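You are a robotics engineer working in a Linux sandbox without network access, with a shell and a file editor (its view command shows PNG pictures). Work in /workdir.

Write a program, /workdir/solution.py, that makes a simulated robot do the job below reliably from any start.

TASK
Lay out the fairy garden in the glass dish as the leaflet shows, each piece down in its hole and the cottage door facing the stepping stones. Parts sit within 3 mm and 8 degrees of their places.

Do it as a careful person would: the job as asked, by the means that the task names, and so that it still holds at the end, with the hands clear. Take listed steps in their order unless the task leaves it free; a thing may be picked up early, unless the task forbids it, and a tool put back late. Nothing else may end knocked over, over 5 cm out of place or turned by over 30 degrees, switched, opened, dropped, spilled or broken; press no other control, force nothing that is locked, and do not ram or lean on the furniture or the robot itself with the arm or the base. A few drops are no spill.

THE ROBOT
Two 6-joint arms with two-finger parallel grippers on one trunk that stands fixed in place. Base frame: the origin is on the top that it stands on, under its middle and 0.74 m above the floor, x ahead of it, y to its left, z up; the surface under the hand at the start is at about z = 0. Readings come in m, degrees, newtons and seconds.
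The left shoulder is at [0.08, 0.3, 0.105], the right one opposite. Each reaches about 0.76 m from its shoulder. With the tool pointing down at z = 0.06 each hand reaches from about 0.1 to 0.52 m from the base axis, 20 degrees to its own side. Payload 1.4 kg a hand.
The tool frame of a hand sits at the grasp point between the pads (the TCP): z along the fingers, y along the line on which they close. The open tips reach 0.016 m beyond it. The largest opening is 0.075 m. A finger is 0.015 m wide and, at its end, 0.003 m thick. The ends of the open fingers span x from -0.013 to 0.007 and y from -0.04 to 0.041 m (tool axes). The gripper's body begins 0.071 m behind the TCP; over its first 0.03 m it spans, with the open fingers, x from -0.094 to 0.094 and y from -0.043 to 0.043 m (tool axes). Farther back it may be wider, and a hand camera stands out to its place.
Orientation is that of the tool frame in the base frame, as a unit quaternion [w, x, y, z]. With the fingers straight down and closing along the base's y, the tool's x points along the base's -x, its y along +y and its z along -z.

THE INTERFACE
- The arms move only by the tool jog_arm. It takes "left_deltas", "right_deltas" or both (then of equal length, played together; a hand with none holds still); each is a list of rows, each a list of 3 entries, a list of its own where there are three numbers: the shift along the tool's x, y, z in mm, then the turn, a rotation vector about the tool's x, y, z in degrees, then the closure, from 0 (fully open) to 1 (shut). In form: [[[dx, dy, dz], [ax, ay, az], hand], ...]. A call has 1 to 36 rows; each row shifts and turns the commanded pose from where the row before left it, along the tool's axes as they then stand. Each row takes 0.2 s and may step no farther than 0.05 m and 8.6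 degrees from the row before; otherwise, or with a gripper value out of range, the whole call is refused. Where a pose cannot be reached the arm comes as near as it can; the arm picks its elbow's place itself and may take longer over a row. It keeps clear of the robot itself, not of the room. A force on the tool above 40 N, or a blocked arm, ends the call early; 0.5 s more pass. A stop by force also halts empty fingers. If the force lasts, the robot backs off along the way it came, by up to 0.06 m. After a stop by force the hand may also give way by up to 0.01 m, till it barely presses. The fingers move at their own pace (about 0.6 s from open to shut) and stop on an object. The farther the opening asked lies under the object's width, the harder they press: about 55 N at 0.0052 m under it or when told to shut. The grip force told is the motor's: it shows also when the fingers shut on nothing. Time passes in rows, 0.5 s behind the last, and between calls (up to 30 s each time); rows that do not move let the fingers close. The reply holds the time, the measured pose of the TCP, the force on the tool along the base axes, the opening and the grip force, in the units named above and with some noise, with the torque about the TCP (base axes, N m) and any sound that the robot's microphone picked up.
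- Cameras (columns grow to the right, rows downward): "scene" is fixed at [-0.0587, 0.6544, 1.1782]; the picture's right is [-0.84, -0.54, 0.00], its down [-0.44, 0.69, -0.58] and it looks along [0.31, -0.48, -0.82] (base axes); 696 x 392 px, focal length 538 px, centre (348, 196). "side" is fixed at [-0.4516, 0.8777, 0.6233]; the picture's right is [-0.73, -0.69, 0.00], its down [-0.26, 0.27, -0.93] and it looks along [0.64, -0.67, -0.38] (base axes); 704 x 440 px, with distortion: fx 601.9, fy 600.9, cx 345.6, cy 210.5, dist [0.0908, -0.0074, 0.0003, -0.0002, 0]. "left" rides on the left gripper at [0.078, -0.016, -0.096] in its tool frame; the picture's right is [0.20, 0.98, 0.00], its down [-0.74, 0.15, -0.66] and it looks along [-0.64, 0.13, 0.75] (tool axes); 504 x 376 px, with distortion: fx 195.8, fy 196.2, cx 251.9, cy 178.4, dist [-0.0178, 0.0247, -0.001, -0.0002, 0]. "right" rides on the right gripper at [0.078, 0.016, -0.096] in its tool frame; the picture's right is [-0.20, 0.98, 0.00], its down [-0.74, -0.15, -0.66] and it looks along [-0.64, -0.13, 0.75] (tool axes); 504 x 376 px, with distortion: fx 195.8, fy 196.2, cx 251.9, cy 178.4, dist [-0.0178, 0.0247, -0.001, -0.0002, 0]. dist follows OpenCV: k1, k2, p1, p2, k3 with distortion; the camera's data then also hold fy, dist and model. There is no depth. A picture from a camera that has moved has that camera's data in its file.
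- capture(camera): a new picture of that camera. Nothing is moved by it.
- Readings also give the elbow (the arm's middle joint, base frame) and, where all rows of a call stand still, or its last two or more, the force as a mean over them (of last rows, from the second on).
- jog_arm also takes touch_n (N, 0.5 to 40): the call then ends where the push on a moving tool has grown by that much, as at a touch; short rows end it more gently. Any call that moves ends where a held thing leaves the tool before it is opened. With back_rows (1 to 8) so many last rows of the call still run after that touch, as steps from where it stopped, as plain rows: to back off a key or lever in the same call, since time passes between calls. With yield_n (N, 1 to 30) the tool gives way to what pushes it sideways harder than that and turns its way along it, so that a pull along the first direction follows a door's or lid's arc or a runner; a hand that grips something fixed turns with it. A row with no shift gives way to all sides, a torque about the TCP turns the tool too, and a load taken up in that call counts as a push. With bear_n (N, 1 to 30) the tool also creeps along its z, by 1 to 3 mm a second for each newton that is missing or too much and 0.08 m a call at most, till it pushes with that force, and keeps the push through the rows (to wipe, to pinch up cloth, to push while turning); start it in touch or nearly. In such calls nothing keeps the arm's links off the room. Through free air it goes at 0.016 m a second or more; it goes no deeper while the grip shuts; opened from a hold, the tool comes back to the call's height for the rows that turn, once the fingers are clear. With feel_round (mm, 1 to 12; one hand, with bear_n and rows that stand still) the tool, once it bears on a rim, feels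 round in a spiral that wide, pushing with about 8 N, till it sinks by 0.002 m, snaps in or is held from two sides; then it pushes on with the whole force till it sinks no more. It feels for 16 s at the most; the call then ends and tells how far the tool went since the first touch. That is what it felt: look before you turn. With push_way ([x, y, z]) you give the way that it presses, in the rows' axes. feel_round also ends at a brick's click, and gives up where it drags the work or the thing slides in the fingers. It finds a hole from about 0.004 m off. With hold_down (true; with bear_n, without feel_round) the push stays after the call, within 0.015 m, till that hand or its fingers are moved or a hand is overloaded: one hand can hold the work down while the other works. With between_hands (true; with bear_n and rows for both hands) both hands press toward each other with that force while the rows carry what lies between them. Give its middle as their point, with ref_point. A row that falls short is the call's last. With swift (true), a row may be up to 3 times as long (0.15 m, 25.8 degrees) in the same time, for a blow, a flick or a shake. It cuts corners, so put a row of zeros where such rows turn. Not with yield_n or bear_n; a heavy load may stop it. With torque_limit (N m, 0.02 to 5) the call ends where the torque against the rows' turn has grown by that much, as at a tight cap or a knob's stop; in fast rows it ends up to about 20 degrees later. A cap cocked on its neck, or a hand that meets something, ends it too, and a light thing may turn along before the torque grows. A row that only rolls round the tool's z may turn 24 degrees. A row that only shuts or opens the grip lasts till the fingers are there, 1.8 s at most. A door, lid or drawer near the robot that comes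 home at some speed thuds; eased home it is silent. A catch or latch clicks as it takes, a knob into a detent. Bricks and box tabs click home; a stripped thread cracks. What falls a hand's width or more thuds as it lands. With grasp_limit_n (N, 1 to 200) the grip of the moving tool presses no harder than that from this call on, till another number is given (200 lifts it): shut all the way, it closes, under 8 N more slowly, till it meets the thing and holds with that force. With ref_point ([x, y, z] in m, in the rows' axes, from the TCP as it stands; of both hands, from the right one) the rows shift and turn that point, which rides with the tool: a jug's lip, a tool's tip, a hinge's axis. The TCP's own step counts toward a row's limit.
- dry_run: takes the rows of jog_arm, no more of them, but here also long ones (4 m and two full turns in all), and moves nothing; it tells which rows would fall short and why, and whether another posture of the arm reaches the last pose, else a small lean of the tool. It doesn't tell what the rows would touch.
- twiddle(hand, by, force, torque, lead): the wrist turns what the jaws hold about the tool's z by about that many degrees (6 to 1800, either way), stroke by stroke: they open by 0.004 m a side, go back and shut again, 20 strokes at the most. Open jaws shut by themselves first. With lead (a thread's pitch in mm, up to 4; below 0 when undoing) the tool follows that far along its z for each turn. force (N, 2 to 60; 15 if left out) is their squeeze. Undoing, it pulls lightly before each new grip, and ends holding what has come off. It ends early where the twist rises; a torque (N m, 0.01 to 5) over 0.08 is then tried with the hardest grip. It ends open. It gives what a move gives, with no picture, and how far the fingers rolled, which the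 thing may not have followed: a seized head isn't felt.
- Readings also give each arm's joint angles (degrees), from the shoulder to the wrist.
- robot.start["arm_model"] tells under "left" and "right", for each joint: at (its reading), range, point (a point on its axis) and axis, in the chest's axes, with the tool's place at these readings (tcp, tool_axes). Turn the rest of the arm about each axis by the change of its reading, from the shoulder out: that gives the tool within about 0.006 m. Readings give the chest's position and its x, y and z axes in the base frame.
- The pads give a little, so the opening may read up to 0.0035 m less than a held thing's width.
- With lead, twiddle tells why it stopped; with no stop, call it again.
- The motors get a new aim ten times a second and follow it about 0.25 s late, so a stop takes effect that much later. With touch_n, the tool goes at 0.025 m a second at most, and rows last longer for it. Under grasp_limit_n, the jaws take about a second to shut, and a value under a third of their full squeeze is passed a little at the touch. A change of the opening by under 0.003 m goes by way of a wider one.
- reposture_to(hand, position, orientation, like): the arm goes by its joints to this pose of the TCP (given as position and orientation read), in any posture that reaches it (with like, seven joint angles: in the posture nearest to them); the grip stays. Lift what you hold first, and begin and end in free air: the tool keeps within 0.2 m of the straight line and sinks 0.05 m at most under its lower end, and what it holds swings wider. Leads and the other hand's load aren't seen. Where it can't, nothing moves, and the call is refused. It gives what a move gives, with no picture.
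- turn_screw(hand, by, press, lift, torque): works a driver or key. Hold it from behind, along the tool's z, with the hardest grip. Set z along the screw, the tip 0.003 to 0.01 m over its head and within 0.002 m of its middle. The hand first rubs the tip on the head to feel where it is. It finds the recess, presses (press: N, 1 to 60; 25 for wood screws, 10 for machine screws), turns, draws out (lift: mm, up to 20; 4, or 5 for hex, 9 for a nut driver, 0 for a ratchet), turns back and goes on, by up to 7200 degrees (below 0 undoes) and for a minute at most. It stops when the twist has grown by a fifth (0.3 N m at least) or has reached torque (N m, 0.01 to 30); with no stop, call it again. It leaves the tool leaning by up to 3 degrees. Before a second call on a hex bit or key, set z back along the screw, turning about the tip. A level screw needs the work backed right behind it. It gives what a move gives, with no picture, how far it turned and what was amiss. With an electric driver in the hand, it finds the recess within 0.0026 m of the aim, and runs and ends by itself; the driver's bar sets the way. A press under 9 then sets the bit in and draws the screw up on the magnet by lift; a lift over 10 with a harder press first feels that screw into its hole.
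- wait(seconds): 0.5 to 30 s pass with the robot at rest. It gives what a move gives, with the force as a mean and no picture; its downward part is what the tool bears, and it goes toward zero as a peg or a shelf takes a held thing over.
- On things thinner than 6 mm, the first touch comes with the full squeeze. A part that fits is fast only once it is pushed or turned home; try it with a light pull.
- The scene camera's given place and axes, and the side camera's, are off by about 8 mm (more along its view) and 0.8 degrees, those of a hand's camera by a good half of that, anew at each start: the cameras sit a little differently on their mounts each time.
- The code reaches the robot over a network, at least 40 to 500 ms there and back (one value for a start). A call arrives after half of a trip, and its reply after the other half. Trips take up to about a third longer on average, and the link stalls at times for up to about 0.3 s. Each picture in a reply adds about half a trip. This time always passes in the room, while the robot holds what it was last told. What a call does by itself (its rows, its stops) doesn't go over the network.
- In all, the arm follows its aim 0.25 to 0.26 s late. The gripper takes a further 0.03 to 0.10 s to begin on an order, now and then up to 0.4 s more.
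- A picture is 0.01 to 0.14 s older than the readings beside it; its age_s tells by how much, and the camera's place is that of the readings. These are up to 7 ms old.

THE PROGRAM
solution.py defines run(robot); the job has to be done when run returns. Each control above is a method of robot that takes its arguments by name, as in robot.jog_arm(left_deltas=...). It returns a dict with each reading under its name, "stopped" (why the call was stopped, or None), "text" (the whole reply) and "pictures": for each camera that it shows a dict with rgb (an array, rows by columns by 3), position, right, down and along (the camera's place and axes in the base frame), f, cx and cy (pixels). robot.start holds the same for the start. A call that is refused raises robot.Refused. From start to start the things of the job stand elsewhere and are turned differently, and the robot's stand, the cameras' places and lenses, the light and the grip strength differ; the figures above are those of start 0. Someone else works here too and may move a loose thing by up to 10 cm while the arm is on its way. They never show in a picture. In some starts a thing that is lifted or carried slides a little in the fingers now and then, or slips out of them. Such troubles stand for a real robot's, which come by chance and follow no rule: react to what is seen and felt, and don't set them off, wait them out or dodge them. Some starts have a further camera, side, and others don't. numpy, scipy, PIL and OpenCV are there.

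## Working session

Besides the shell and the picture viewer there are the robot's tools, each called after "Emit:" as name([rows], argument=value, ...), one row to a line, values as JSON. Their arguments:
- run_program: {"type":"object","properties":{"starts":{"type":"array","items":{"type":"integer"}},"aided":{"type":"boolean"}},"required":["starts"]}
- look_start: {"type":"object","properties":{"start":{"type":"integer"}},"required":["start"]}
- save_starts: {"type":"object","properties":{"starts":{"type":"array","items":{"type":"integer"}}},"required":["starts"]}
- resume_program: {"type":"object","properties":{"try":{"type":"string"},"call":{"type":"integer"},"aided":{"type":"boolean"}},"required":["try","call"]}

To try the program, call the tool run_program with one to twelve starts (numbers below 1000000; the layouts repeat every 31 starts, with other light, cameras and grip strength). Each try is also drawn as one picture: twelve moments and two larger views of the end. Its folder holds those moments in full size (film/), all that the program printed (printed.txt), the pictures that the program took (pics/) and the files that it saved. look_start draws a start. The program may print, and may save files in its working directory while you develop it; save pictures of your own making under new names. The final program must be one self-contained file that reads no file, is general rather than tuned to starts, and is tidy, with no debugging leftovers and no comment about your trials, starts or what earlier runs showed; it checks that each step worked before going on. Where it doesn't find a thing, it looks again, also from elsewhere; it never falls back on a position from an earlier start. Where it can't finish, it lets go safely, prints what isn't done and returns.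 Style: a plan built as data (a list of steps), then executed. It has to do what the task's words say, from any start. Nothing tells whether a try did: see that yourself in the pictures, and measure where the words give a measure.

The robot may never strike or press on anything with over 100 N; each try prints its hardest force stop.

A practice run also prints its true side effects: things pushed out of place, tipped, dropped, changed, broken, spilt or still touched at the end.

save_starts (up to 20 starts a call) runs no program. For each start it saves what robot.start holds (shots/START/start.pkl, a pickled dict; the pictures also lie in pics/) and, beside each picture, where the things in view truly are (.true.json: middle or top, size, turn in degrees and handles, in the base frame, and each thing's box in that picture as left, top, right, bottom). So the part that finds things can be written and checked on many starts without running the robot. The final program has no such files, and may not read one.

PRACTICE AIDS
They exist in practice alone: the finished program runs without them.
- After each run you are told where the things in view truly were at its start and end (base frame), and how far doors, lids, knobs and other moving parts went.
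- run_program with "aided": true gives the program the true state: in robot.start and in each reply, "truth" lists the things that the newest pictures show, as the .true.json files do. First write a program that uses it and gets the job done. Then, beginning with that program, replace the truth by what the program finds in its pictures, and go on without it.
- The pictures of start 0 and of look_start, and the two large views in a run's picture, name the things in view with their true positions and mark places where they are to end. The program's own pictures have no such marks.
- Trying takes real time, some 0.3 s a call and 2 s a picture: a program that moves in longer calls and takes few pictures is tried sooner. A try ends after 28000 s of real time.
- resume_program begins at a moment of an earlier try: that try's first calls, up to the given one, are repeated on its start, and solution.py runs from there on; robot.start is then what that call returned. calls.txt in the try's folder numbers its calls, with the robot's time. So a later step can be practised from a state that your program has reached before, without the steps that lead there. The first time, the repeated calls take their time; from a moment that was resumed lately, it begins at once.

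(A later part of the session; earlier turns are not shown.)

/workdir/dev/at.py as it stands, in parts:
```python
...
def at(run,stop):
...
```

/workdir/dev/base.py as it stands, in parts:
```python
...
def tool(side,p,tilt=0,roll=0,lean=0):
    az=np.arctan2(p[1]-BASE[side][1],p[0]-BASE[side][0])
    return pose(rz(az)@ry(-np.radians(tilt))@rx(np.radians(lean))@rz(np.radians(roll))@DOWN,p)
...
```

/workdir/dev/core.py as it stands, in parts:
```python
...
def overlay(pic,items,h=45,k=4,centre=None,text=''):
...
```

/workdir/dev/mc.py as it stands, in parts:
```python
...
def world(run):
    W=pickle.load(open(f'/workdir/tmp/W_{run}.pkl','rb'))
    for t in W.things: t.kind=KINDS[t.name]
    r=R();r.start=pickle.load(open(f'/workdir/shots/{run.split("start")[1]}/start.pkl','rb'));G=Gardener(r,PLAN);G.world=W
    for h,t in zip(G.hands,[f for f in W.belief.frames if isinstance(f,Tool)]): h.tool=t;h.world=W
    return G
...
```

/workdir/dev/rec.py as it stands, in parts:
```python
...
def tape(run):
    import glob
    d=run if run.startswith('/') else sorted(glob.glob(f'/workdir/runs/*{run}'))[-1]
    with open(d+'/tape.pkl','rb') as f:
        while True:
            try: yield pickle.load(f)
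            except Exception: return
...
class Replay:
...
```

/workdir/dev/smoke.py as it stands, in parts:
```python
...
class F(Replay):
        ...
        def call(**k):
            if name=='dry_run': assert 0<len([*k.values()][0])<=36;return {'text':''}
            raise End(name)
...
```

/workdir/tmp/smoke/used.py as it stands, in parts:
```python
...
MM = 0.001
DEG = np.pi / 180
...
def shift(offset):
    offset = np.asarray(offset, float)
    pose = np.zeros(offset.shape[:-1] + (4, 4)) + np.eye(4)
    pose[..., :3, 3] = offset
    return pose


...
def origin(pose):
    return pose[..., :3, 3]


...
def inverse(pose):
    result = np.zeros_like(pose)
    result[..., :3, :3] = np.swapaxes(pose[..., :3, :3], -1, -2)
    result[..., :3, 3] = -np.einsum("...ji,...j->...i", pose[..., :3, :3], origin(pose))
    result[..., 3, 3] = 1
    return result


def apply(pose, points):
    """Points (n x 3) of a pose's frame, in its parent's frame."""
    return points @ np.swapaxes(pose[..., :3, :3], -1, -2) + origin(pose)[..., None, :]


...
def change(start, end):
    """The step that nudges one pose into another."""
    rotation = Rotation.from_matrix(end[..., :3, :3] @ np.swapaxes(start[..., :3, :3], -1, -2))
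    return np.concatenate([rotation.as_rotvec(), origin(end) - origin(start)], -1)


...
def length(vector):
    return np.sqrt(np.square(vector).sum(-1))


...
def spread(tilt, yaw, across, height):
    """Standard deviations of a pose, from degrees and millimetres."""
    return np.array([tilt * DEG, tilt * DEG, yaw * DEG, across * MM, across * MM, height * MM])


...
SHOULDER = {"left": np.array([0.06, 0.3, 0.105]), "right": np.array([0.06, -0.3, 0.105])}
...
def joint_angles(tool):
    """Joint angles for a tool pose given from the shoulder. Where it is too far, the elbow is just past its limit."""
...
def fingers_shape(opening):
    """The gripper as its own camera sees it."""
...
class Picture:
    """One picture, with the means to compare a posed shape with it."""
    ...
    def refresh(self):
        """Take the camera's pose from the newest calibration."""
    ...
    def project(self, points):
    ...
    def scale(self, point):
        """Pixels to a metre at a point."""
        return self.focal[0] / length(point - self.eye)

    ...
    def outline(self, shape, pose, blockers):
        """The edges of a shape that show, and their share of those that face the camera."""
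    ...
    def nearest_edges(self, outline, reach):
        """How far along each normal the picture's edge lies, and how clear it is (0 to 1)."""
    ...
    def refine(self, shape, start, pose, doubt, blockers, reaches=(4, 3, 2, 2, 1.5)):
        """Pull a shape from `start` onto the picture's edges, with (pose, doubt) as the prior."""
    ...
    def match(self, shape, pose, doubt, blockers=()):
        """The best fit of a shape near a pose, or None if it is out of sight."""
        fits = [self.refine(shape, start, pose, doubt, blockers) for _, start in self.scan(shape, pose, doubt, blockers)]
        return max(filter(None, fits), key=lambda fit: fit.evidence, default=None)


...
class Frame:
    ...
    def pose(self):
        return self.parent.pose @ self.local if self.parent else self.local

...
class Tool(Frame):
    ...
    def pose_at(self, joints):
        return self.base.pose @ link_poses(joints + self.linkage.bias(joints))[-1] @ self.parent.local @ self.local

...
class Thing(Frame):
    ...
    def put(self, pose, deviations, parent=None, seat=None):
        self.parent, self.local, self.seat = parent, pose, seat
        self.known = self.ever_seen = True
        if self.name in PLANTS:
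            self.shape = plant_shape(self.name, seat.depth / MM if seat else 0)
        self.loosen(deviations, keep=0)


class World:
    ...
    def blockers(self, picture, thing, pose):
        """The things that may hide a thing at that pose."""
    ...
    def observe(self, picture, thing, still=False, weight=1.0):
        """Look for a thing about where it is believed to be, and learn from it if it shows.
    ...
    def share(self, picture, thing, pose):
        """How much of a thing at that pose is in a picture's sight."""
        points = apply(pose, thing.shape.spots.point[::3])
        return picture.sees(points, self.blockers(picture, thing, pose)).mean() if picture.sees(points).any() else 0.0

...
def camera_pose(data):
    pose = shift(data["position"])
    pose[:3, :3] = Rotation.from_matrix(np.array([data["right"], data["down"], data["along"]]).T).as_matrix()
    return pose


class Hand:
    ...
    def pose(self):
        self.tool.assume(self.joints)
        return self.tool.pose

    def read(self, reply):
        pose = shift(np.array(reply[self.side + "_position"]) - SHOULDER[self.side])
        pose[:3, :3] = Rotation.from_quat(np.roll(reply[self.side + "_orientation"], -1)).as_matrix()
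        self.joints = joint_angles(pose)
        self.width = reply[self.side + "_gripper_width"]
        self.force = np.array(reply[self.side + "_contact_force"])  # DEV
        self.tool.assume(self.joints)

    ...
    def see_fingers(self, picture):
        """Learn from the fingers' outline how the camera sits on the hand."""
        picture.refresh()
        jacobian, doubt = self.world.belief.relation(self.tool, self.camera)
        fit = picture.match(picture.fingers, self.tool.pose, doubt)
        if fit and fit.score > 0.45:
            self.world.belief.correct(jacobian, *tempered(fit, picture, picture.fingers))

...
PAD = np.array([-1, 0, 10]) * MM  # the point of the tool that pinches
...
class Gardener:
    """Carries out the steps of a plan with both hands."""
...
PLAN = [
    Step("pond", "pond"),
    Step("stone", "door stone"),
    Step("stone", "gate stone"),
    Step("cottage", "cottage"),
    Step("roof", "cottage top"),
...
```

View /workdir/tmp/v.png

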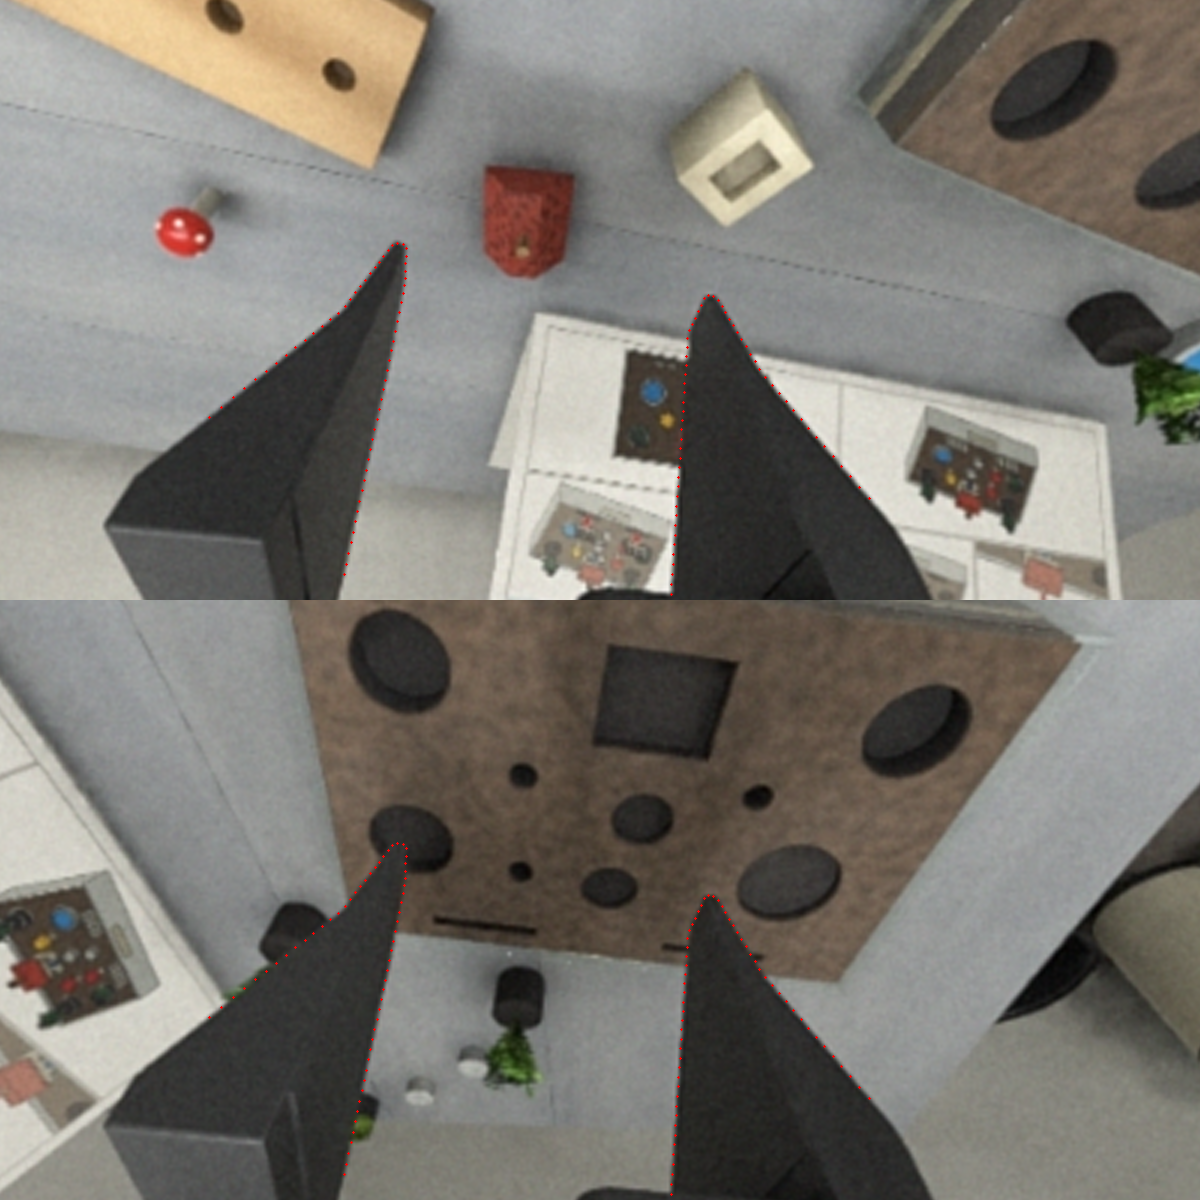

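```bash
cd /workdir/dev; cat > _t.py <<'EOF'
from at import *
run='036_start94'
o=[]
for i,(n,k,r) in enumerate(tape(run)):
    if i in (77,79,90,388,390,400,406):
        print(i,n,list(r['pictures']),r['left_position'],r['left_gripper_width'],r['left_contact_force'],[(t['name'],t['centre'],t['foot_top_z']) for t in r['truth'] if t['name'] in ('toy pond','planting dish')])
        if 'left' in r['pictures']: o.append(cv2.resize(r['pictures']['left']['rgb'][60:260,130:370],None,fx=2.5,fy=2.5,interpolation=cv2.INTER_CUBIC)[::-1,::-1,::-1])
    if i>410: break
if o: cv2.imwrite('/workdir/tmp/v.png',np.vstack([np.hstack(o[:3]),np.hstack(o[3:6])]))
EOF
python _t.py 2>&1 | tail; grep -h "held" ../runs/036_start{110,107,111,99}/out.txt | awk '$3>41.5&&$3<43 || $3>22&&$3<23' | cut -c1-120 | head -20
```

```text
77 jog_arm [] [0.3469, 0.7057, 0.0179] 0.0609 [1.4, 2.4, 0.6] [('planting dish', [0.131, 0.536, 0.028], [0.0, 0.055]), ('toy pond', [0.341, 0.72, 0.008], [0.0, 0.016])]
79 jog_arm [] [0.3469, 0.705, 0.0158] 0.042 [0.6, 0.7, 0.2] [('planting dish', [0.131, 0.536, 0.028], [0.0, 0.055]), ('toy pond', [0.34, 0.719, 0.008], [0.0, 0.017])]
90 jog_arm [] [0.0714, 0.5586, 0.0709] 0.042 [-0.6, 2.3, 10.4] [('planting dish', [0.131, 0.536, 0.028], [0.0, 0.055]), ('toy pond', [0.057, 0.571, 0.059], [0.05, 0.067])]
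388 jog_arm [] [0.182, 0.8056, 0.0179] 0.0409 [-0.7, -1.9, -0.2] [('planting dish', [0.131, 0.535, 0.028], [0.0, 0.055]), ('toy pond', [0.058, 0.572, 0.052], [0.044, 0.06])]
390 jog_arm [] [0.182, 0.8068, 0.0172] 0.0225 [0.2, 0.7, 1.1] [('planting dish', [0.131, 0.535, 0.028], [0.0, 0.055]), ('toy pond', [0.058, 0.572, 0.052], [0.044, 0.06])]
400 jog_arm [] [0.1373, 0.5262, 0.0723] 0.0225 [1.6, 1.5, 8.5] [('planting dish', [0.131, 0.535, 0.028], [0.0, 0.055]), ('toy pond', [0.058, 0.572, 0.052], [0.044, 0.06])]
406 jog_arm [] [0.1373, 0.5256, 0.0724] 0.0225 [2.4, 0.0, 8.0] [('planting dish', [0.131, 0.535, 0.028], [0.0, 0.055]), ('toy pond', [0.058, 0.572, 0.052], [0.044, 0.06])]
81    held 41.80 [ 0.0 -0.0 -0.0  0.0 -0.0 -0.1] | err [-2.7  6.6  0.0] tilt 0/0 foot 0.0
152    held 41.80 [ 0.0 -0.1  0.0  0.3 -0.0  0.5] | err [-1.6  4.7  0.0] tilt 0/0 foot 0.0
178    held 22.30 [ 0.0 -0.5  0.0 -0.1 -0.0 -0.8] | err [-0.8  6.1 -0.5] tilt 0/0 foot 0.0
204    held 22.30 [-0.0  0.2 -0.0  0.9  0.0 -0.5] | err [-0.9  7.3 -0.5] tilt 0/0 foot 0.0
359    held 22.30 [ 0.0  0.2 -0.0  0.5 -0.0 -0.5] | err [ 1.7  2.8 -0.3] tilt 0/1 foot 0.0
385    held 22.30 [ 0.0 -0.4  0.0  0.1 -0.0 -0.3] | err [ 1.5  4.1 -0.3] tilt 0/0 foot 0.0
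411    held 22.30 [ 0.0 -0.0 -0.0  0.5 -0.0  0.3] | err [-0.5  5.8 -0.3] tilt 0/0 foot 0.0
439    held 22.60 [ 0.0 -0.1 -0.0 -0.1 -0.0 -1.1] | err [ 0.1  6.4 -0.3] tilt 0/0 foot 0.0
77    held 41.60 [ 0.0  0.1 -0.0  0.4 -0.0  0.7] | err [-2.5 -1.3  0.0] tilt 0/0 foot 0.0
108    held 22.70 [ 0.0 -0.5  0.0 -2.9 -0.0 -2.8] | err [-1.5 -2.9 -0.5] tilt 0/0 foot 0.0
146    held 22.40 [-0.0 -0.1 -0.0 -0.0  0.0  0.2] | err [-3.0 -1.8 -0.5] tilt 0/0 foot 0.0
180    held 22.40 [ 0.0  0.1 -0.0 -0.7 -0.0 -1.1] | err [-2.2 -1.7 -0.5] tilt 0/0 foot 0.0
349    held 22.40 [ 0.0  0.0 -0.0 -0.6 -0.0  0.8] | err [-4.5 -3.1 -0.2] tilt 0/0 foot 0.0
381    held 22.40 [ 0.0 -0.2  0.0  1.6 -0.0  0.3] | err [-4.0 -4.6 -0.3] tilt 0/0 foot 0.0
407    held 22.40 [ 0.0 -0.1  0.0 -2.0 -0.0 -0.5] | err [-4.3 -4.8 -0.3] tilt 0/0 foot 0.0
463    held 22.40 [ 0.0  0.4  0.0  0.3 -0.0  0.7] | err [-5.3 -3.9 -0.3] tilt 0/1 foot 0.0
78    held 42.00 [ 0.0 -0.1  0.0 -1.8 -0.0 -0.0] | err [4.5 3.7 0.0] tilt 0/0 foot 0.0
113    held 22.60 [-0.0 -0.2 -0.0 -1.8  0.0  0.9] | err [ 3.9  1.2 -0.5] tilt 0/0 foot 0.0
141    held 22.60 [ 0.0  0.0 -0.0 -0.9  0.0  0.9] | err [ 5.1  1.9 -0.5] tilt 0/0 foot 0.0
303    held 22.60 [ 0.0  0.0 -0.0  1.7 -0.0  0.3] | err [ 3.6 -0.6 -0.3] tilt 0/0 foot 0.0
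```

View /workdir/tmp/v.png

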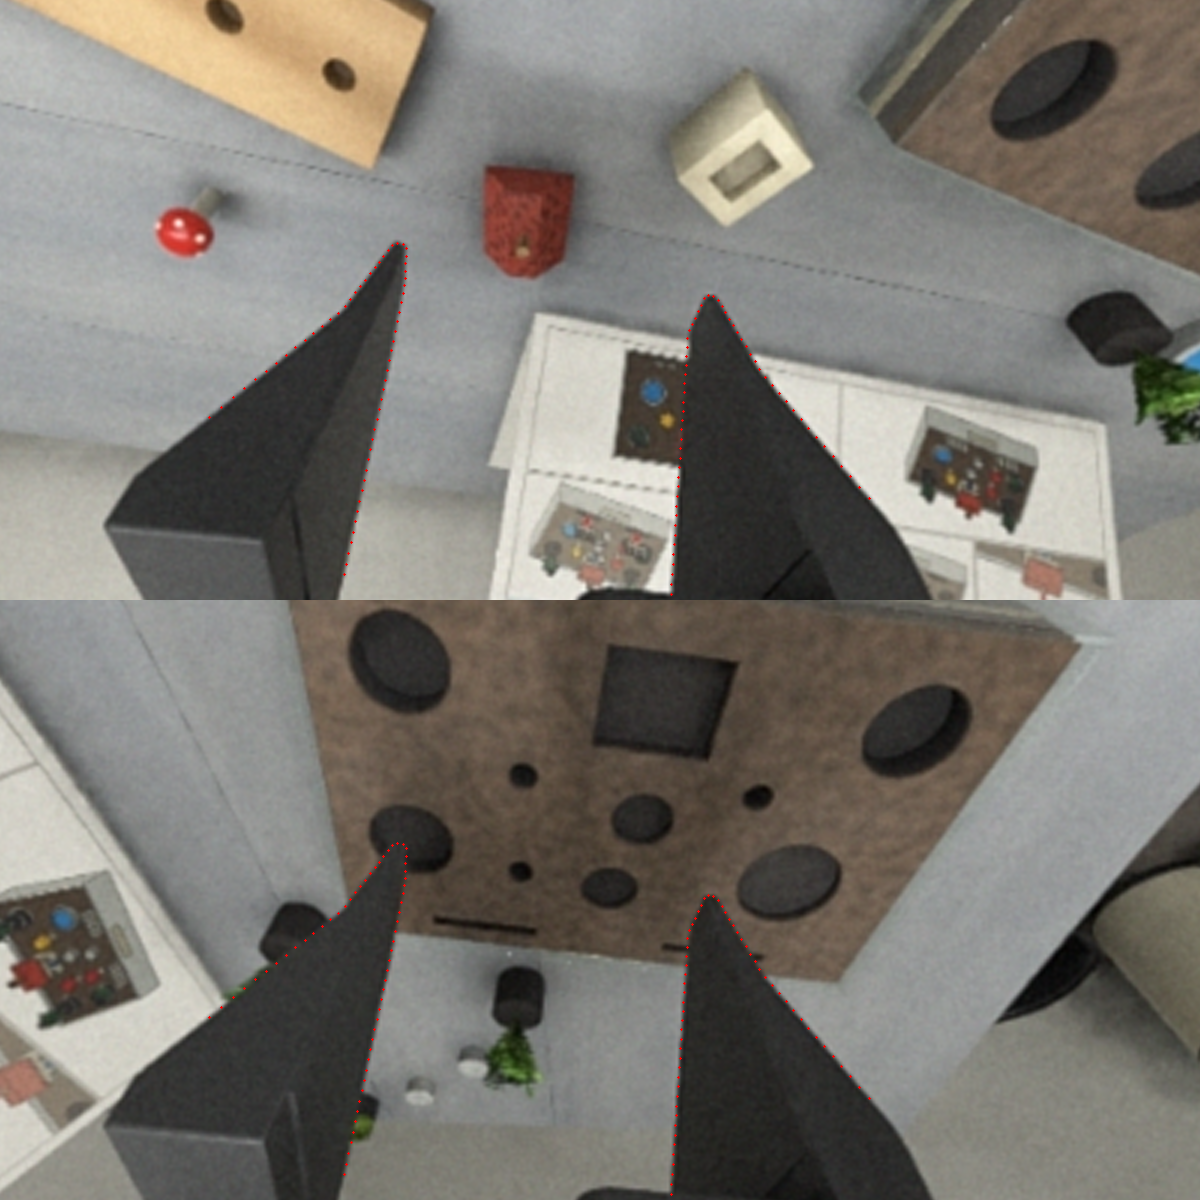

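```bash
cd /workdir/dev; cat > ov.py <<'EOF'
# ov.py RUN call... : the belief drawn on the captures at these calls
from at import *
run=sys.argv[1];want=[int(a) for a in sys.argv[2:]];o=[]
caps={i:(k['camera'],r) for i,(n,k,r) in enumerate(tape(run)) if n=='capture' and any(0<=i-w<12 for w in want)}
for w in want:
    i=min(c for c in caps if c>=w);side,r=caps[i];G=at(run,i);h=[h for h in G.hands if h.side==side][0]
    p=Picture(r['pictures'][side],h.camera,h.joints,fingers_shape(round(h.width/MM)))
    items=[(p.fingers,h.tool.pose)]+[(t.shape,t.pose,G.world.blockers(p,t,t.pose)) for t in G.world.things if t.known and t.name!='leaflet' and length(t.centre-origin(h.pose))<.2]
    o.append(overlay(p,items,h=60,k=4,centre=apply(h.pose,PAD[None])[0],text=str(i)))
cv2.imwrite('/workdir/tmp/v.png',np.hstack(o))
EOF
python ov.py 036_start94 85 349 396
```

```text
(no output)
```

View /workdir/tmp/v.png

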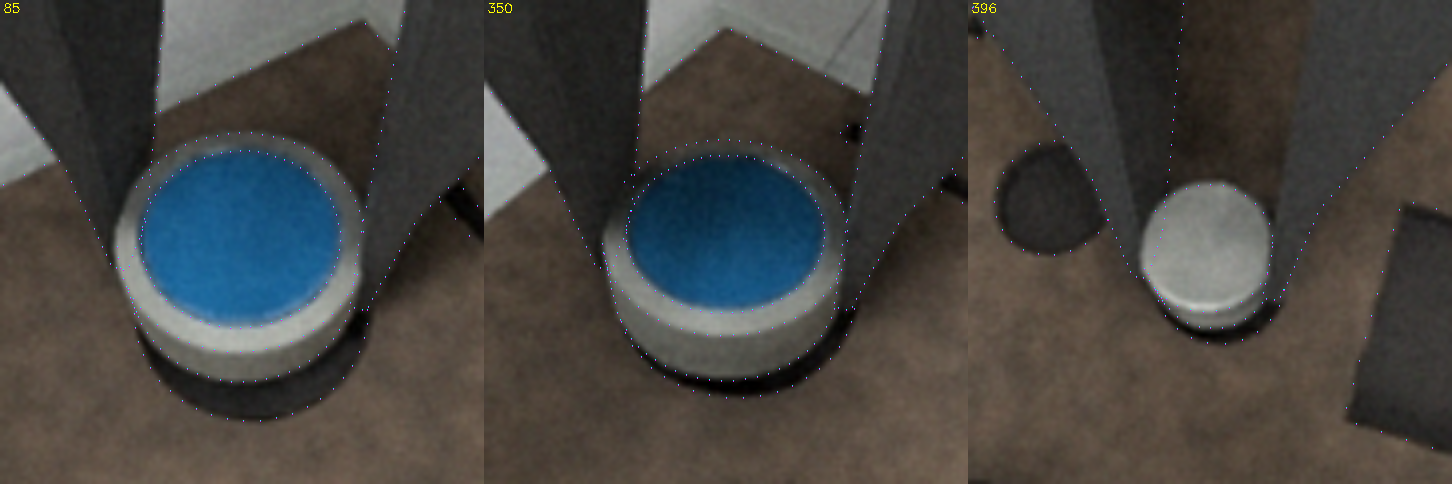

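```bash
cd /workdir/dev; cat > fl.py <<'EOF'
# fl.py RUN... : focal scale and centre from free fits of the dish
from at import *
np.set_printoptions(precision=2,suppress=True,linewidth=200)
for run in sys.argv[1:]:
    G=at(run,66);W=G.world;H={h.side:h for h in G.hands};P={'left':[],'right':[]}
    for i,(n,k,r) in enumerate(tape(run)):
        if i>66: break
        if n=='capture' and k['camera'] in H:
            h=H[k['camera']];d=r['pictures'][h.side];j=joint_angles(shift(-SHOULDER[h.side])@camera_pose(d)@inverse(h.mount))
            p=Picture(d,h.camera,j,fingers_shape(75))
            if W.share(p,W.dish,W.dish.pose)>.4 and p.scale(W.dish.centre)>500: P[h.side].append(p)
    for side,ps in P.items():
        if len(ps)<2: continue
        D=np.diag(spread(2,2,10,10)**2);poses=[p.match(W.dish.shape,W.dish.pose,D*.1).pose for p in ps];f0=ps[0].focal.copy();m0=ps[0].middle.copy();x=np.zeros(3)
        for it in range(8):
            A=np.diag([1e2,.05,.05]);b=-A@x;st=[];rs=[]
            for q,p in enumerate(ps):
                p.focal=f0*(1+x[0]);p.middle=m0+x[1:]
                poses[q]=p.refine(W.dish.shape,poses[q],poses[q],D,[],(2,1.5,1.5)).pose
                ol,_=p.outline(W.dish.shape,poses[q],[]);off,cl=p.nearest_edges(ol,1.5)
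                sl=((p.project(ol.point+1e-5*np.eye(3)[:,None])-ol.pixel)*ol.normal).sum(-1).T/1e-5
                J=np.c_[np.cross(ol.point-origin(poses[q]),sl),sl];K=np.c_[((ol.pixel-p.middle)*ol.normal).sum(1),ol.normal];w=np.sqrt(4*ol.weight*cl/(1+(off/.45)**2)**1.5)
                J,K,o=J*w[:,None],K*w[:,None],off*w;K=K-J@np.linalg.lstsq(J,K,rcond=None)[0];A=A+K.T@K;b=b+K.T@o;rs.append(np.sqrt((o**2).sum()/(w**2).sum()))
            x=x+np.linalg.solve(A,b)
        print(run,side,len(ps),'f',f0,'c',m0,'df%% %.2f'%(x[0]*100),x[1:],'sd',np.sqrt(np.diag(np.linalg.inv(A)))*(100,1,1),'rms %.2f'%np.mean(rs),ps[0].distortion[:2])
EOF
python fl.py 036_start{94,110,107,111,99,123}
```

```text
036_start94 left 3 f [195.8 196.2] c [251.9 178.4] df% 0.64 [-0.18  0.7 ] sd [0.77 0.37 1.47] rms 0.15 [-0.02  0.02]
036_start110 left 6 f [195.8 196.2] c [251.9 178.4] df% -0.03 [-0.14 -0.83] sd [0.5  0.21 1.07] rms 0.20 [-0.02  0.02]
036_start107 left 5 f [195.8 196.2] c [251.9 178.4] df% -1.72 [-0.12 -3.25] sd [0.4  0.18 0.77] rms 0.17 [-0.02  0.02]
036_start111 left 4 f [195.8 196.2] c [251.9 178.4] df% 0.27 [-0.38 -0.02] sd [0.82 0.41 2.26] rms 0.23 [-0.02  0.02]
036_start111 right 6 f [195.8 196.2] c [251.9 178.4] df% 0.24 [-0.43  0.66] sd [0.44 0.22 1.12] rms 0.19 [-0.02  0.02]
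036_start99 left 6 f [195.8 196.2] c [251.9 178.4] df% 0.53 [-0.29  1.06] sd [0.52 0.24 1.17] rms 0.14 [-0.02  0.02]
036_start99 right 2 f [195.8 196.2] c [251.9 178.4] df% 0.12 [0.8  1.74] sd [0.97 0.54 2.78] rms 0.15 [-0.02  0.02]
036_start123 left 4 f [195.8 196.2] c [251.9 178.4] df% 0.56 [-0.9  0.8] sd [0.6 0.2 1.6] rms 0.13 [-0.0  0.0]
036_start123 right 4 f [195.8 196.2] c [251.9 178.4] df% 0.22 [-0.0  0.3] sd [0.6 0.2 1.3] rms 0.18 [-0.0  0.0]
```

```bash
cd /workdir/dev; cat > kr.py <<'EOF'
# kr.py RUN side stop : free fits of the dish against the calibration of that moment
from at import *
np.set_printoptions(precision=1,suppress=True,linewidth=200,floatmode='fixed')
run,side,stop=sys.argv[1],sys.argv[2],int(sys.argv[3])
G=at(run,stop);W=G.world;h=[h for h in G.hands if h.side==side][0];h.tool.local=np.eye(4);last=np.zeros(6);width=75
for i,(n,k,r) in enumerate(tape(run)):
    if i>int(sys.argv[4]): break
    if n=='jog_arm': width=round(r[side+'_gripper_width']/MM)
    if n=='capture' and k['camera']==side:
        d=r['pictures'][side];j=joint_angles(shift(-SHOULDER[side])@camera_pose(d)@inverse(h.mount))
        if abs(j-last).max()<2*DEG: continue
        last=j;p=Picture(d,h.camera,j,fingers_shape(width))
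        if W.share(p,W.dish,W.dish.pose)>.3:
            f=p.match(W.dish.shape,W.dish.pose,np.diag(spread(1,1,4,4)**2));T=W.dish.pose@inverse(f.pose)@h.tool.pose
            print(i,j/DEG,'z %.0f'%(p.eye[2]/MM),'score %.2f'%f.score,change(h.tool.pose,T)/spread(1,1,1,1))
EOF
python kr.py 036_start94 left 66 700; python kr.py 036_start110 left 66 200
```

```text
8 [  4.3  -5.0  99.7  81.2   0.5 -60.0] z 275 score 0.76 [ 0.3  0.0 -0.1 -0.1  0.2 -1.9]
10 [ 47.1 -13.9 108.6  81.8   0.4 -87.3] z 277 score 0.79 [ 0.0  0.5 -0.1  0.6  0.3 -1.0]
12 [ 62.7  -7.4 102.6  82.7   0.3 -12.5] z 263 score 0.80 [ 0.1  0.3 -0.0  0.8  0.0 -1.4]
16 [ 49.0   1.9  86.7  79.4   1.5 -60.9] z 303 score 0.83 [ 0.1  0.3  0.2 -0.7  1.5 -1.4]
69 [  62.7   54.9   43.2   82.8    9.2 -101.8] z 176 score 0.73 [-0.3  0.4  0.0 -0.2  0.2 -4.2]
73 [  62.9   54.4   47.2   79.6    8.9 -101.7] z 162 score 0.74 [-0.4  0.4  0.2 -1.6  0.9 -4.2]
83 [ 95.9  14.9  95.8  80.7   4.8 -32.1] z 222 score 0.65 [ 0.2  0.2 -0.0  0.2 -0.2 -2.1]
85 [ 96.4  16.4  99.9  75.2   4.6 -31.7] z 196 score 0.59 [ 0.0  0.2  0.2 -0.9 -0.2 -2.1]
101 [ 96.5  16.9  96.4  79.3   5.4 -31.4] z 212 score 0.62 [ 0.2  0.2 -0.0 -0.4  0.3 -2.7]
103 [ 96.5  16.6 100.2  75.1   5.2 -31.5] z 195 score 0.57 [-0.2 -0.2  0.1 -0.8  0.0 -2.6]
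141 [77.1 16.8 95.9 80.8 -6.4 37.6] z 216 score 0.62 [-0.2 -0.1  0.2 -0.7  0.7 -2.5]
143 [ 76.5  16.5 101.0  75.0  -6.6  37.6] z 193 score 0.59 [-0.3  0.2  0.2 -0.8  0.3 -1.5]
217 [ 87.1  11.0 100.2  73.5  -0.9   0.3] z 203 score 0.63 [ 0.0  0.1 -0.1  0.4 -0.6 -2.2]
219 [ 87.4  12.2 104.0  68.7  -0.7   0.8] z 181 score 0.57 [-0.0  0.1  0.1 -0.6 -0.7 -2.2]
232 [ 86.8  12.3 100.3  73.3  -0.6   7.2] z 199 score 0.61 [ 0.2  0.1  0.2 -1.0  0.4 -2.9]
234 [ 86.3  12.0 104.1  69.0  -0.4   7.9] z 182 score 0.56 [-0.1  0.1  0.2 -0.6 -0.6 -2.2]
273 [ 85.4  11.5 101.2  72.5  -1.1  11.2] z 197 score 0.58 [ 0.0  0.1  0.3 -1.0  0.4 -2.8]
275 [ 84.1  11.4 104.6  68.2  -1.0  11.1] z 181 score 0.57 [-0.0  0.1  0.3 -0.9 -0.7 -2.0]
348 [ 89.8  10.6 100.1  74.2  -1.0 -16.4] z 206 score 0.63 [ 0.1  0.5 -0.1  0.7 -0.9 -2.3]
350 [ 90.3  11.6 104.5  68.8  -0.7 -16.4] z 182 score 0.55 [ 0.4  0.3  0.3 -0.4 -1.1 -2.1]
359 [ 89.8  11.1  99.0  75.2   0.2 -17.1] z 210 score 0.61 [ 0.3  0.2 -0.1  0.8  0.5 -2.6]
362 [ 95.1  -4.1 109.7  77.9  -9.5 -90.4] z 211 score 0.60 [-0.8 -0.4  0.1 -0.1  1.2 -2.3]
377 [ 64.4  30.4  70.0  65.2 -17.8 -89.2] z 196 score 0.65 [-0.2  0.4  0.1 -0.4  0.7 -3.7]
384 [  87.2   57.9   40.0   80.0   19.1 -102.4] z 190 score 0.59 [-0.3  0.2 -0.1  0.4  0.6 -3.7]
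386 [  87.0   58.4   43.1   77.1   18.8 -102.7] z 171 score 0.52 [-0.3  0.1  0.3 -1.5  2.7 -2.9]
394 [ 51.1   9.2 106.8  79.8 -17.2  51.8] z 232 score 0.56 [-0.3  0.4 -0.2  1.5  1.0 -0.7]
396 [ 50.6  12.1 110.2  74.6 -18.0  50.9] z 206 score 0.54 [-0.4  0.4  0.0  0.2  0.9 -1.3]
410 [ 49.9  10.7 108.7  77.3 -18.8  52.3] z 221 score 0.54 [-0.5  0.5  0.0  0.9  1.2 -1.1]
412 [ 50.0  11.2 112.1  72.9 -18.8  53.0] z 203 score 0.54 [-0.5  0.4  0.0  0.2  0.8 -1.0]
457 [ 49.4  10.5 109.0  77.5 -19.5  52.1] z 222 score 0.56 [-0.3  0.3 -0.2  1.6  0.8 -1.4]
459 [ 49.0  11.6 111.5  73.3 -18.9  51.7] z 204 score 0.56 [-0.4  0.3  0.1  0.1  0.5 -1.2]
489 [ 49.2  10.2 113.8  72.4 -19.4  51.9] z 202 score 0.53 [-0.4  0.2  0.1  0.1  0.5 -0.8]
506 [  9.7 -16.9 144.4  66.5 -20.3  59.0] z 179 score 0.64 [-0.4  0.3  0.3  1.0  0.0 -0.1]
510 [  9.6 -12.9 148.8  58.9 -20.4  59.0] z 152 score 0.64 [ 0.5  1.2  0.7  0.6 -0.1 -0.9]
522 [  9.5 -16.5 142.6  69.7 -20.7  59.3] z 189 score 0.69 [-0.3  0.2 -0.0  1.7  0.2 -0.8]
529 [ 14.9 -26.3 139.9  75.1 -15.9  72.3] z 206 score 0.70 [ 0.2  0.1  0.0  1.9  0.1 -0.8]
533 [ 15.5 -23.2 148.0  64.2 -15.1  73.0] z 163 score 0.64 [ 0.1  1.2  0.4 -0.1  0.0 -0.2]
545 [ 49.0  -6.0 121.1  70.3 -16.0  85.5] z 224 score 0.56 [ 0.0 -0.0 -0.1  0.5 -0.4 -1.2]
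548 [ 49.3  -4.5 126.2  63.5 -17.2  85.9] z 199 score 0.48 [-0.5  0.3  0.0 -1.0  0.0 -0.6]
564 [ 48.1  -4.8 122.3  68.5 -18.4  85.1] z 220 score 0.54 [ 0.0 -0.1 -0.1  0.8  0.3 -1.0]
566 [ 48.5  -4.4 126.2  63.6 -17.7  85.7] z 200 score 0.51 [ 0.1 -0.0  0.2 -0.8 -0.2 -1.1]
605 [ 48.2  -5.9 123.4  67.7 -18.5  87.2] z 220 score 0.52 [-0.3  0.1 -0.1  0.6  0.6 -0.8]
607 [ 47.5  -4.7 126.8  63.2 -18.1  86.4] z 200 score 0.52 [-0.5  0.4 -0.0 -0.7  0.0 -0.5]
680 [ 69.5  10.5 101.6  76.5  -1.6   4.7] z 209 score 0.60 [ 0.1  0.3 -0.2  0.2  0.5 -1.9]
682 [ 69.8  12.4 104.7  73.2  -1.3   4.1] z 190 score 0.57 [-0.1  0.1  0.2 -0.4  0.1 -1.3]
696 [ 63.0  10.3 102.6  78.1  -3.5  30.7] z 213 score 0.59 [-0.2  0.2  0.2 -0.2  0.6 -1.6]
698 [ 62.8  11.0 107.1  72.3  -4.2  31.0] z 189 score 0.54 [-0.1  0.2  0.1 -0.4  0.3 -1.5]
6 [  0.3  -7.2 101.2  83.9   0.3  -0.1] z 262 score 0.75 [ 0.2 -0.2  0.3 -0.9 -1.1 -0.6]
22 [-33.1  10.2  73.8  79.7   0.8  -8.1] z 278 score 0.81 [-0.0 -0.1  0.1 -0.1 -0.1 -1.7]
24 [-61.7  -7.9 102.3  82.8   0.5 -11.8] z 256 score 0.82 [-0.2 -0.3  0.1  0.9 -1.3 -2.4]
26 [-75.9 -19.0 111.9  83.6   0.7 -65.6] z 250 score 0.77 [-0.2 -0.4 -0.2  0.6  1.4 -2.4]
30 [-71.6   6.2  79.5  82.4  -0.1   9.4] z 276 score 0.80 [ 0.0 -0.3 -0.3 -1.5 -0.6 -1.5]
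32 [-48.8   1.7  86.5  80.6  -1.2  61.5] z 283 score 0.82 [ 0.1 -0.1 -0.1 -1.2 -2.4 -1.3]
34 [-11.9 -11.6 105.3  81.0  -1.3  88.2] z 265 score 0.76 [ 0.1 -0.1  0.0 -0.1 -2.2 -1.6]
70 [-78.3 -23.1 130.6  71.1   1.5 -25.6] z 183 score 0.71 [ 0.0 -0.1  0.1  0.3 -1.1 -1.7]
86 [-48.9  22.2  82.4  73.7   0.9   4.9] z 196 score 0.51 [ 0.1 -0.3 -0.1  0.4 -3.0 -0.9]
90 [-29.6  23.8  88.5  76.4  23.3 -61.9] z 219 score 0.51 [-0.1 -0.3 -0.1  1.0 -3.1 -1.6]
92 [-29.0  25.6  92.8  72.6  24.2 -61.8] z 194 score 0.53 [-0.2  0.2  0.2  2.5 -1.3 -1.6]
156 [-47.9  23.5  81.6  74.7   0.9  -0.9] z 195 score 0.54 [-0.3 -0.4 -0.4 -0.1 -2.1 -1.7]
158 [-47.5  24.0  85.6  70.3   1.2  -0.9] z 175 score 0.50 [ 0.3  0.0  0.2  1.2 -1.5 -1.0]
165 [-48.0  23.9  80.0  76.4   0.1  -1.4] z 200 score 0.58 [-0.2 -0.2  0.0  2.1 -1.6 -1.8]
168 [ -50.3   12.0   90.7   81.6  -18.4 -107.8] z 182 score 0.58 [-0.1 -0.3  0.1  1.0 -1.6 -2.1]
182 [-33.5  16.7  90.3  71.9   1.3  -3.6] z 197 score 0.58 [-0.0  0.1  0.1  1.8 -1.5 -1.2]
184 [-33.4  19.8  92.5  69.5   1.7  -3.6] z 175 score 0.52 [ 0.0  0.2  0.2  1.8 -1.4 -1.4]
191 [-33.9  20.1  86.6  75.8   2.0  -4.2] z 201 score 0.57 [-0.3 -0.1  0.1  2.2 -2.5 -2.2]
194 [-36.2   3.3 101.0  73.7 -19.2 -85.7] z 182 score 0.68 [ 0.1 -0.1  0.3  0.4 -0.7 -1.7]
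197 [14.2 23.5 83.6 71.6 -0.7 92.7] z 189 score 0.70 [ 0.1 -0.3 -0.2  3.0  1.4  1.5]
199 [14.3 26.0 91.9 61.5 -0.2 92.9] z 136 score 0.65 [-0.2 -0.3 -0.0  3.1  1.9 -1.2]
```

```bash
cd /workdir/dev; cat > _t.py <<'EOF'
import glob,re
for f in sorted(glob.glob('/workdir/runs/03[0-9]_*/out.txt')):
    L=open(f).read().splitlines();o=[];name=None;last=None
    for l in L:
        w=l.split()
        if len(w)>2 and w[1]=='ROUTE': name=w[2];last=None;j=re.findall(r'-?\d+\.\d',l.split('[')[-1]);goal='None' not in l
        if len(w)>2 and w[1]=='landed' and name in('pond','stone') and goal and 'foot' in l: last=(w[3],w[5],round(50-1000*float(w[-1])))
        if len(w)>2 and w[1]=='verify' and last: o.append(f"{last[0]}/{last[1]}/{last[2]}(j{float(j[1]):.0f})");last=None
    print(f.split('/')[-2],' '.join(o))
EOF
python _t.py
```

```text
030_start36 
030_start5 
030_start67 
030_start98 
031_start36 
031_start5 
031_start67 
032_start36 
032_start5 
032_start67 
033_start29 5.1/6.0/5(j-5) 4.8/6.0/5(j-17) 4.8/5.8/4(j38)
033_start32 7.0/6.0/6(j55) 2.7/3.8/2(j57) 4.4/5.6/5(j17)
033_start37 5.4/6.0/5(j4) 4.7/5.6/4(j18) 5.0/5.6/5(j24)
033_start44 5.2/6.0/4(j1) 4.0/4.9/4(j-16) 3.8/4.7/2(j45)
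033_start48 3.3/5.2/3(j-19) 5.4/6.0/5(j8) 4.5/5.5/4(j27)
033_start50 6.0/6.0/6(j34) 5.0/6.0/5(j-9) 5.3/6.0/5(j22)
033_start53 5.4/6.0/4(j38) 4.3/5.7/4(j-25) 3.8/5.0/3(j50)
033_start54 5.3/6.0/3(j51) 5.4/6.0/5(j41) 4.5/5.2/4(j46)
033_start57 6.0/6.0/5(j-7) 5.2/5.9/5(j15) 5.0/5.5/4(j37)
033_start59 5.0/6.0/5(j43) 5.0/6.0/5(j29) 4.9/5.7/5(j8)
033_start61 4.4/5.7/4(j36) 4.4/5.7/3(j27) 5.4/6.0/6(j27)
033_start67 4.3/6.0/5(j24) 3.2/4.8/2(j-7) 3.8/5.3/4(j10)
035_start29 
035_start54 
036_start106 6.1/6.0/6(j1) 5.0/5.9/5(j-17) 4.5/5.0/3(j52)
036_start107 6.5/6.0/6(j26) -0.5/0.0/50(j53) 5.2/5.6/5(j8) 4.0/4.7/4(j41)
036_start110 -2.7/0.0/51(j-19) 6.1/6.0/6(j41) 4.1/5.1/3(j8) 4.0/5.1/4(j27)
036_start111 4.2/6.0/2(j-6) 5.8/6.0/5(j22) 4.3/6.0/4(j14)
036_start112 6.6/6.0/5(j34) 5.7/6.0/6(j-9) 5.3/6.0/5(j22)
036_start115 4.5/6.0/4(j38) 4.3/5.6/4(j-26) 5.1/6.0/5(j45)
036_start119 5.5/6.0/4(j-7) 4.0/5.5/4(j15) 4.9/5.9/4(j37)
036_start121 5.8/6.0/6(j42) 6.4/6.0/6(j29) 4.5/5.5/4(j9)
036_start123 5.4/6.0/5(j36) 5.5/6.0/5(j27) 4.8/5.2/4(j27)
036_start129 3.7/5.2/5(j28) 3.1/4.5/1(j-7) 4.2/5.4/3(j9)
036_start94 -0.2/0.0/50(j56) -0.5/0.0/50(j35) 3.8/5.7/3(j23) -0.6/0.0/50(j59) -0.1/0.0/50(j-21) -1.1/0.0/50(j18) -1.3/0.0/50(j22) -0.8/0.0/50(j22) -0.9/0.0/50(j23)
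036_start99 6.5/6.0/6(j4) 5.6/6.0/5(j18) 5.2/6.0/5(j25)
```

```bash
cd /workdir/dev; cat > kb.py <<'EOF'
# kb.py RUN side last : a fresh filter on the dish alone against the survey's calibration
from at import *
np.set_printoptions(precision=1,suppress=True,linewidth=200,floatmode='fixed')
run,side=sys.argv[1],sys.argv[2]
G0=at(run,66);h0=[h for h in G0.hands if h.side==side][0];h0.tool.local=np.eye(4)
R=Replay(run,1);G=Gardener(R,PLAN);W=G.world;h=[h for h in G.hands if h.side==side][0];W.dish.put(G0.world.dish.pose,spread(.01,2,10,.01))
last=np.zeros(6);width=75;D=[]
for i,(n,k,r) in enumerate(tape(run)):
    if i>int(sys.argv[3]): break
    if n=='jog_arm': width=round(r[side+'_gripper_width']/MM)
    if n=='capture' and k['camera']==side:
        d=r['pictures'][side];j=joint_angles(shift(-SHOULDER[side])@camera_pose(d)@inverse(h.mount))
        if i<66: h.see_fingers(Picture(d,h.camera,j,fingers_shape(75)))
        if abs(j-last).max()<2*DEG: continue
        last=j;p=Picture(d,h0.camera,j,fingers_shape(width))
        if G0.world.share(p,G0.world.dish,G0.world.dish.pose)>.3:
            f=p.match(W.dish.shape,G0.world.dish.pose,np.diag(spread(1,1,4,4)**2))
            if f.score>.4: D.append((i,j,Picture(d,h.camera,j,fingers_shape(width))))
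for i,j,p in D: W.observe(p,W.dish,still=True)
for i,j,p in D[:int(sys.argv[4])]:
    h.tool.local=np.eye(4);p.refresh();f=p.match(W.dish.shape,W.dish.pose,np.diag(spread(1,1,4,4)**2));T=W.dish.pose@inverse(f.pose)@h.tool.pose
    print(i,j/DEG,'res',change(h.tool.pose,T)/spread(1,1,1,1),'vs survey',change(h0.tool.pose_at(j),h.tool.pose)/spread(1,1,1,1))
np.set_printoptions(precision=2)
for g in (h0,h):
    print('base',change(shift(SHOULDER[side]),g.tool.base.local)/spread(1,1,1,1),g.tool.linkage.errors/DEG,'palm',origin(g.tool.parent.local)/MM)
    s=np.sqrt(np.diag(g.world.belief.covariance));print('  sd',s[g.tool.base.slots]/spread(1,1,1,1),s[g.tool.linkage.slots]/DEG)
EOF
python kb.py 036_start94 left 1200 16
```

```text
8 [  4.3  -5.0  99.7  81.2   0.5 -60.0] res [ 0.1 -0.5 -0.2 -3.2 -0.5  0.5] vs survey [ 0.2  0.5  0.1 11.0  3.0 -2.5]
10 [ 47.1 -13.9 108.6  81.8   0.4 -87.3] res [ 0.2 -0.1 -0.2 -1.2 -0.9  0.7] vs survey [-0.2  0.5  0.1  9.8  3.6 -1.8]
12 [ 62.7  -7.4 102.6  82.7   0.3 -12.5] res [ 0.2  0.1 -0.1 -0.3 -1.7  0.1] vs survey [-0.1  0.3  0.0  9.1  4.1 -1.5]
16 [ 49.0   1.9  86.7  79.4   1.5 -60.9] res [ 0.3 -0.2  0.1 -2.4 -0.3  1.1] vs survey [-0.2  0.5  0.1  9.7  4.2 -2.6]
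69 [  62.7   54.9   43.2   82.8    9.2 -101.8] res [-0.1  0.0 -0.1  0.3 -0.8 -0.4] vs survey [-0.2  0.3  0.0  7.8  3.2 -3.9]
73 [  62.9   54.4   47.2   79.6    8.9 -101.7] res [-0.2  0.0  0.1 -1.0  0.2 -0.4] vs survey [-0.2  0.3  0.0  7.6  2.9 -3.9]
83 [ 95.9  14.9  95.8  80.7   4.8 -32.1] res [ 0.2  0.1 -0.1  0.5 -0.3 -0.1] vs survey [-0.1  0.1  0.0  7.8  2.6 -2.0]
85 [ 96.4  16.4  99.9  75.2   4.6 -31.7] res [ 0.1  0.1  0.1 -0.6  0.3 -0.1] vs survey [-0.0  0.1  0.0  7.9  2.1 -2.0]
101 [ 96.5  16.9  96.4  79.3   5.4 -31.4] res [ 0.2  0.1 -0.1 -0.0  0.4 -0.7] vs survey [-0.0  0.1  0.0  7.8  2.4 -2.1]
103 [ 96.5  16.6 100.2  75.1   5.2 -31.5] res [-0.2 -0.3  0.1 -0.6  0.5 -0.6] vs survey [-0.0  0.1  0.0  7.9  2.0 -2.0]
141 [77.1 16.8 95.9 80.8 -6.4 37.6] res [-0.2 -0.1  0.1 -0.6  0.2 -0.4] vs survey [-0.0  0.0  0.0  8.1  3.1 -2.1]
143 [ 76.5  16.5 101.0  75.0  -6.6  37.6] res [-0.2  0.2  0.1 -0.6  0.2  0.6] vs survey [-0.0  0.0  0.0  7.9  2.6 -2.0]
217 [ 87.1  11.0 100.2  73.5  -0.9   0.3] res [ 0.1  0.0 -0.2  0.7 -0.7 -0.3] vs survey [-0.1  0.1  0.0  7.8  2.5 -1.9]
219 [ 87.4  12.2 104.0  68.7  -0.7   0.8] res [ 0.1 -0.0  0.0 -0.2 -0.2 -0.3] vs survey [-0.1  0.1  0.0  7.8  2.0 -1.9]
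232 [ 86.8  12.3 100.3  73.3  -0.6   7.2] res [ 0.2 -0.0  0.1 -0.6  0.4 -0.9] vs survey [-0.1  0.1  0.0  7.8  2.5 -2.0]
234 [ 86.3  12.0 104.1  69.0  -0.4   7.9] res [-0.1  0.0  0.1 -0.2 -0.2 -0.3] vs survey [-0.1  0.1  0.0  7.8  2.1 -1.9]
base [  0.20  -0.38   0.02 -14.41  -3.47   0.35] [ 0.00 -0.16 -0.65 -3.00  0.80 -0.66  0.00  0.03  0.01  0.37  0.75  0.15] palm [ 1.94 -0.03 -2.86]
  sd [0.06 0.14 0.35 1.42 1.47 2.25] [0.37 0.27 0.60 0.52 0.09 0.19 0.00 0.03 0.09 0.17 0.27 0.20]
base [ 0.32 -0.32  0.05 -5.19 -1.58  4.00] [ 0.19  0.52 -0.03 -4.08  0.79 -0.46  0.00  0.02  0.05  0.69  0.49  0.15] palm [ 1.95  0.20 -3.34]
  sd [0.13 0.08 0.39 6.35 6.26 1.29] [0.65 0.23 0.36 0.26 0.08 0.18 0.00 0.02 0.07 0.14 0.24 0.20]
```

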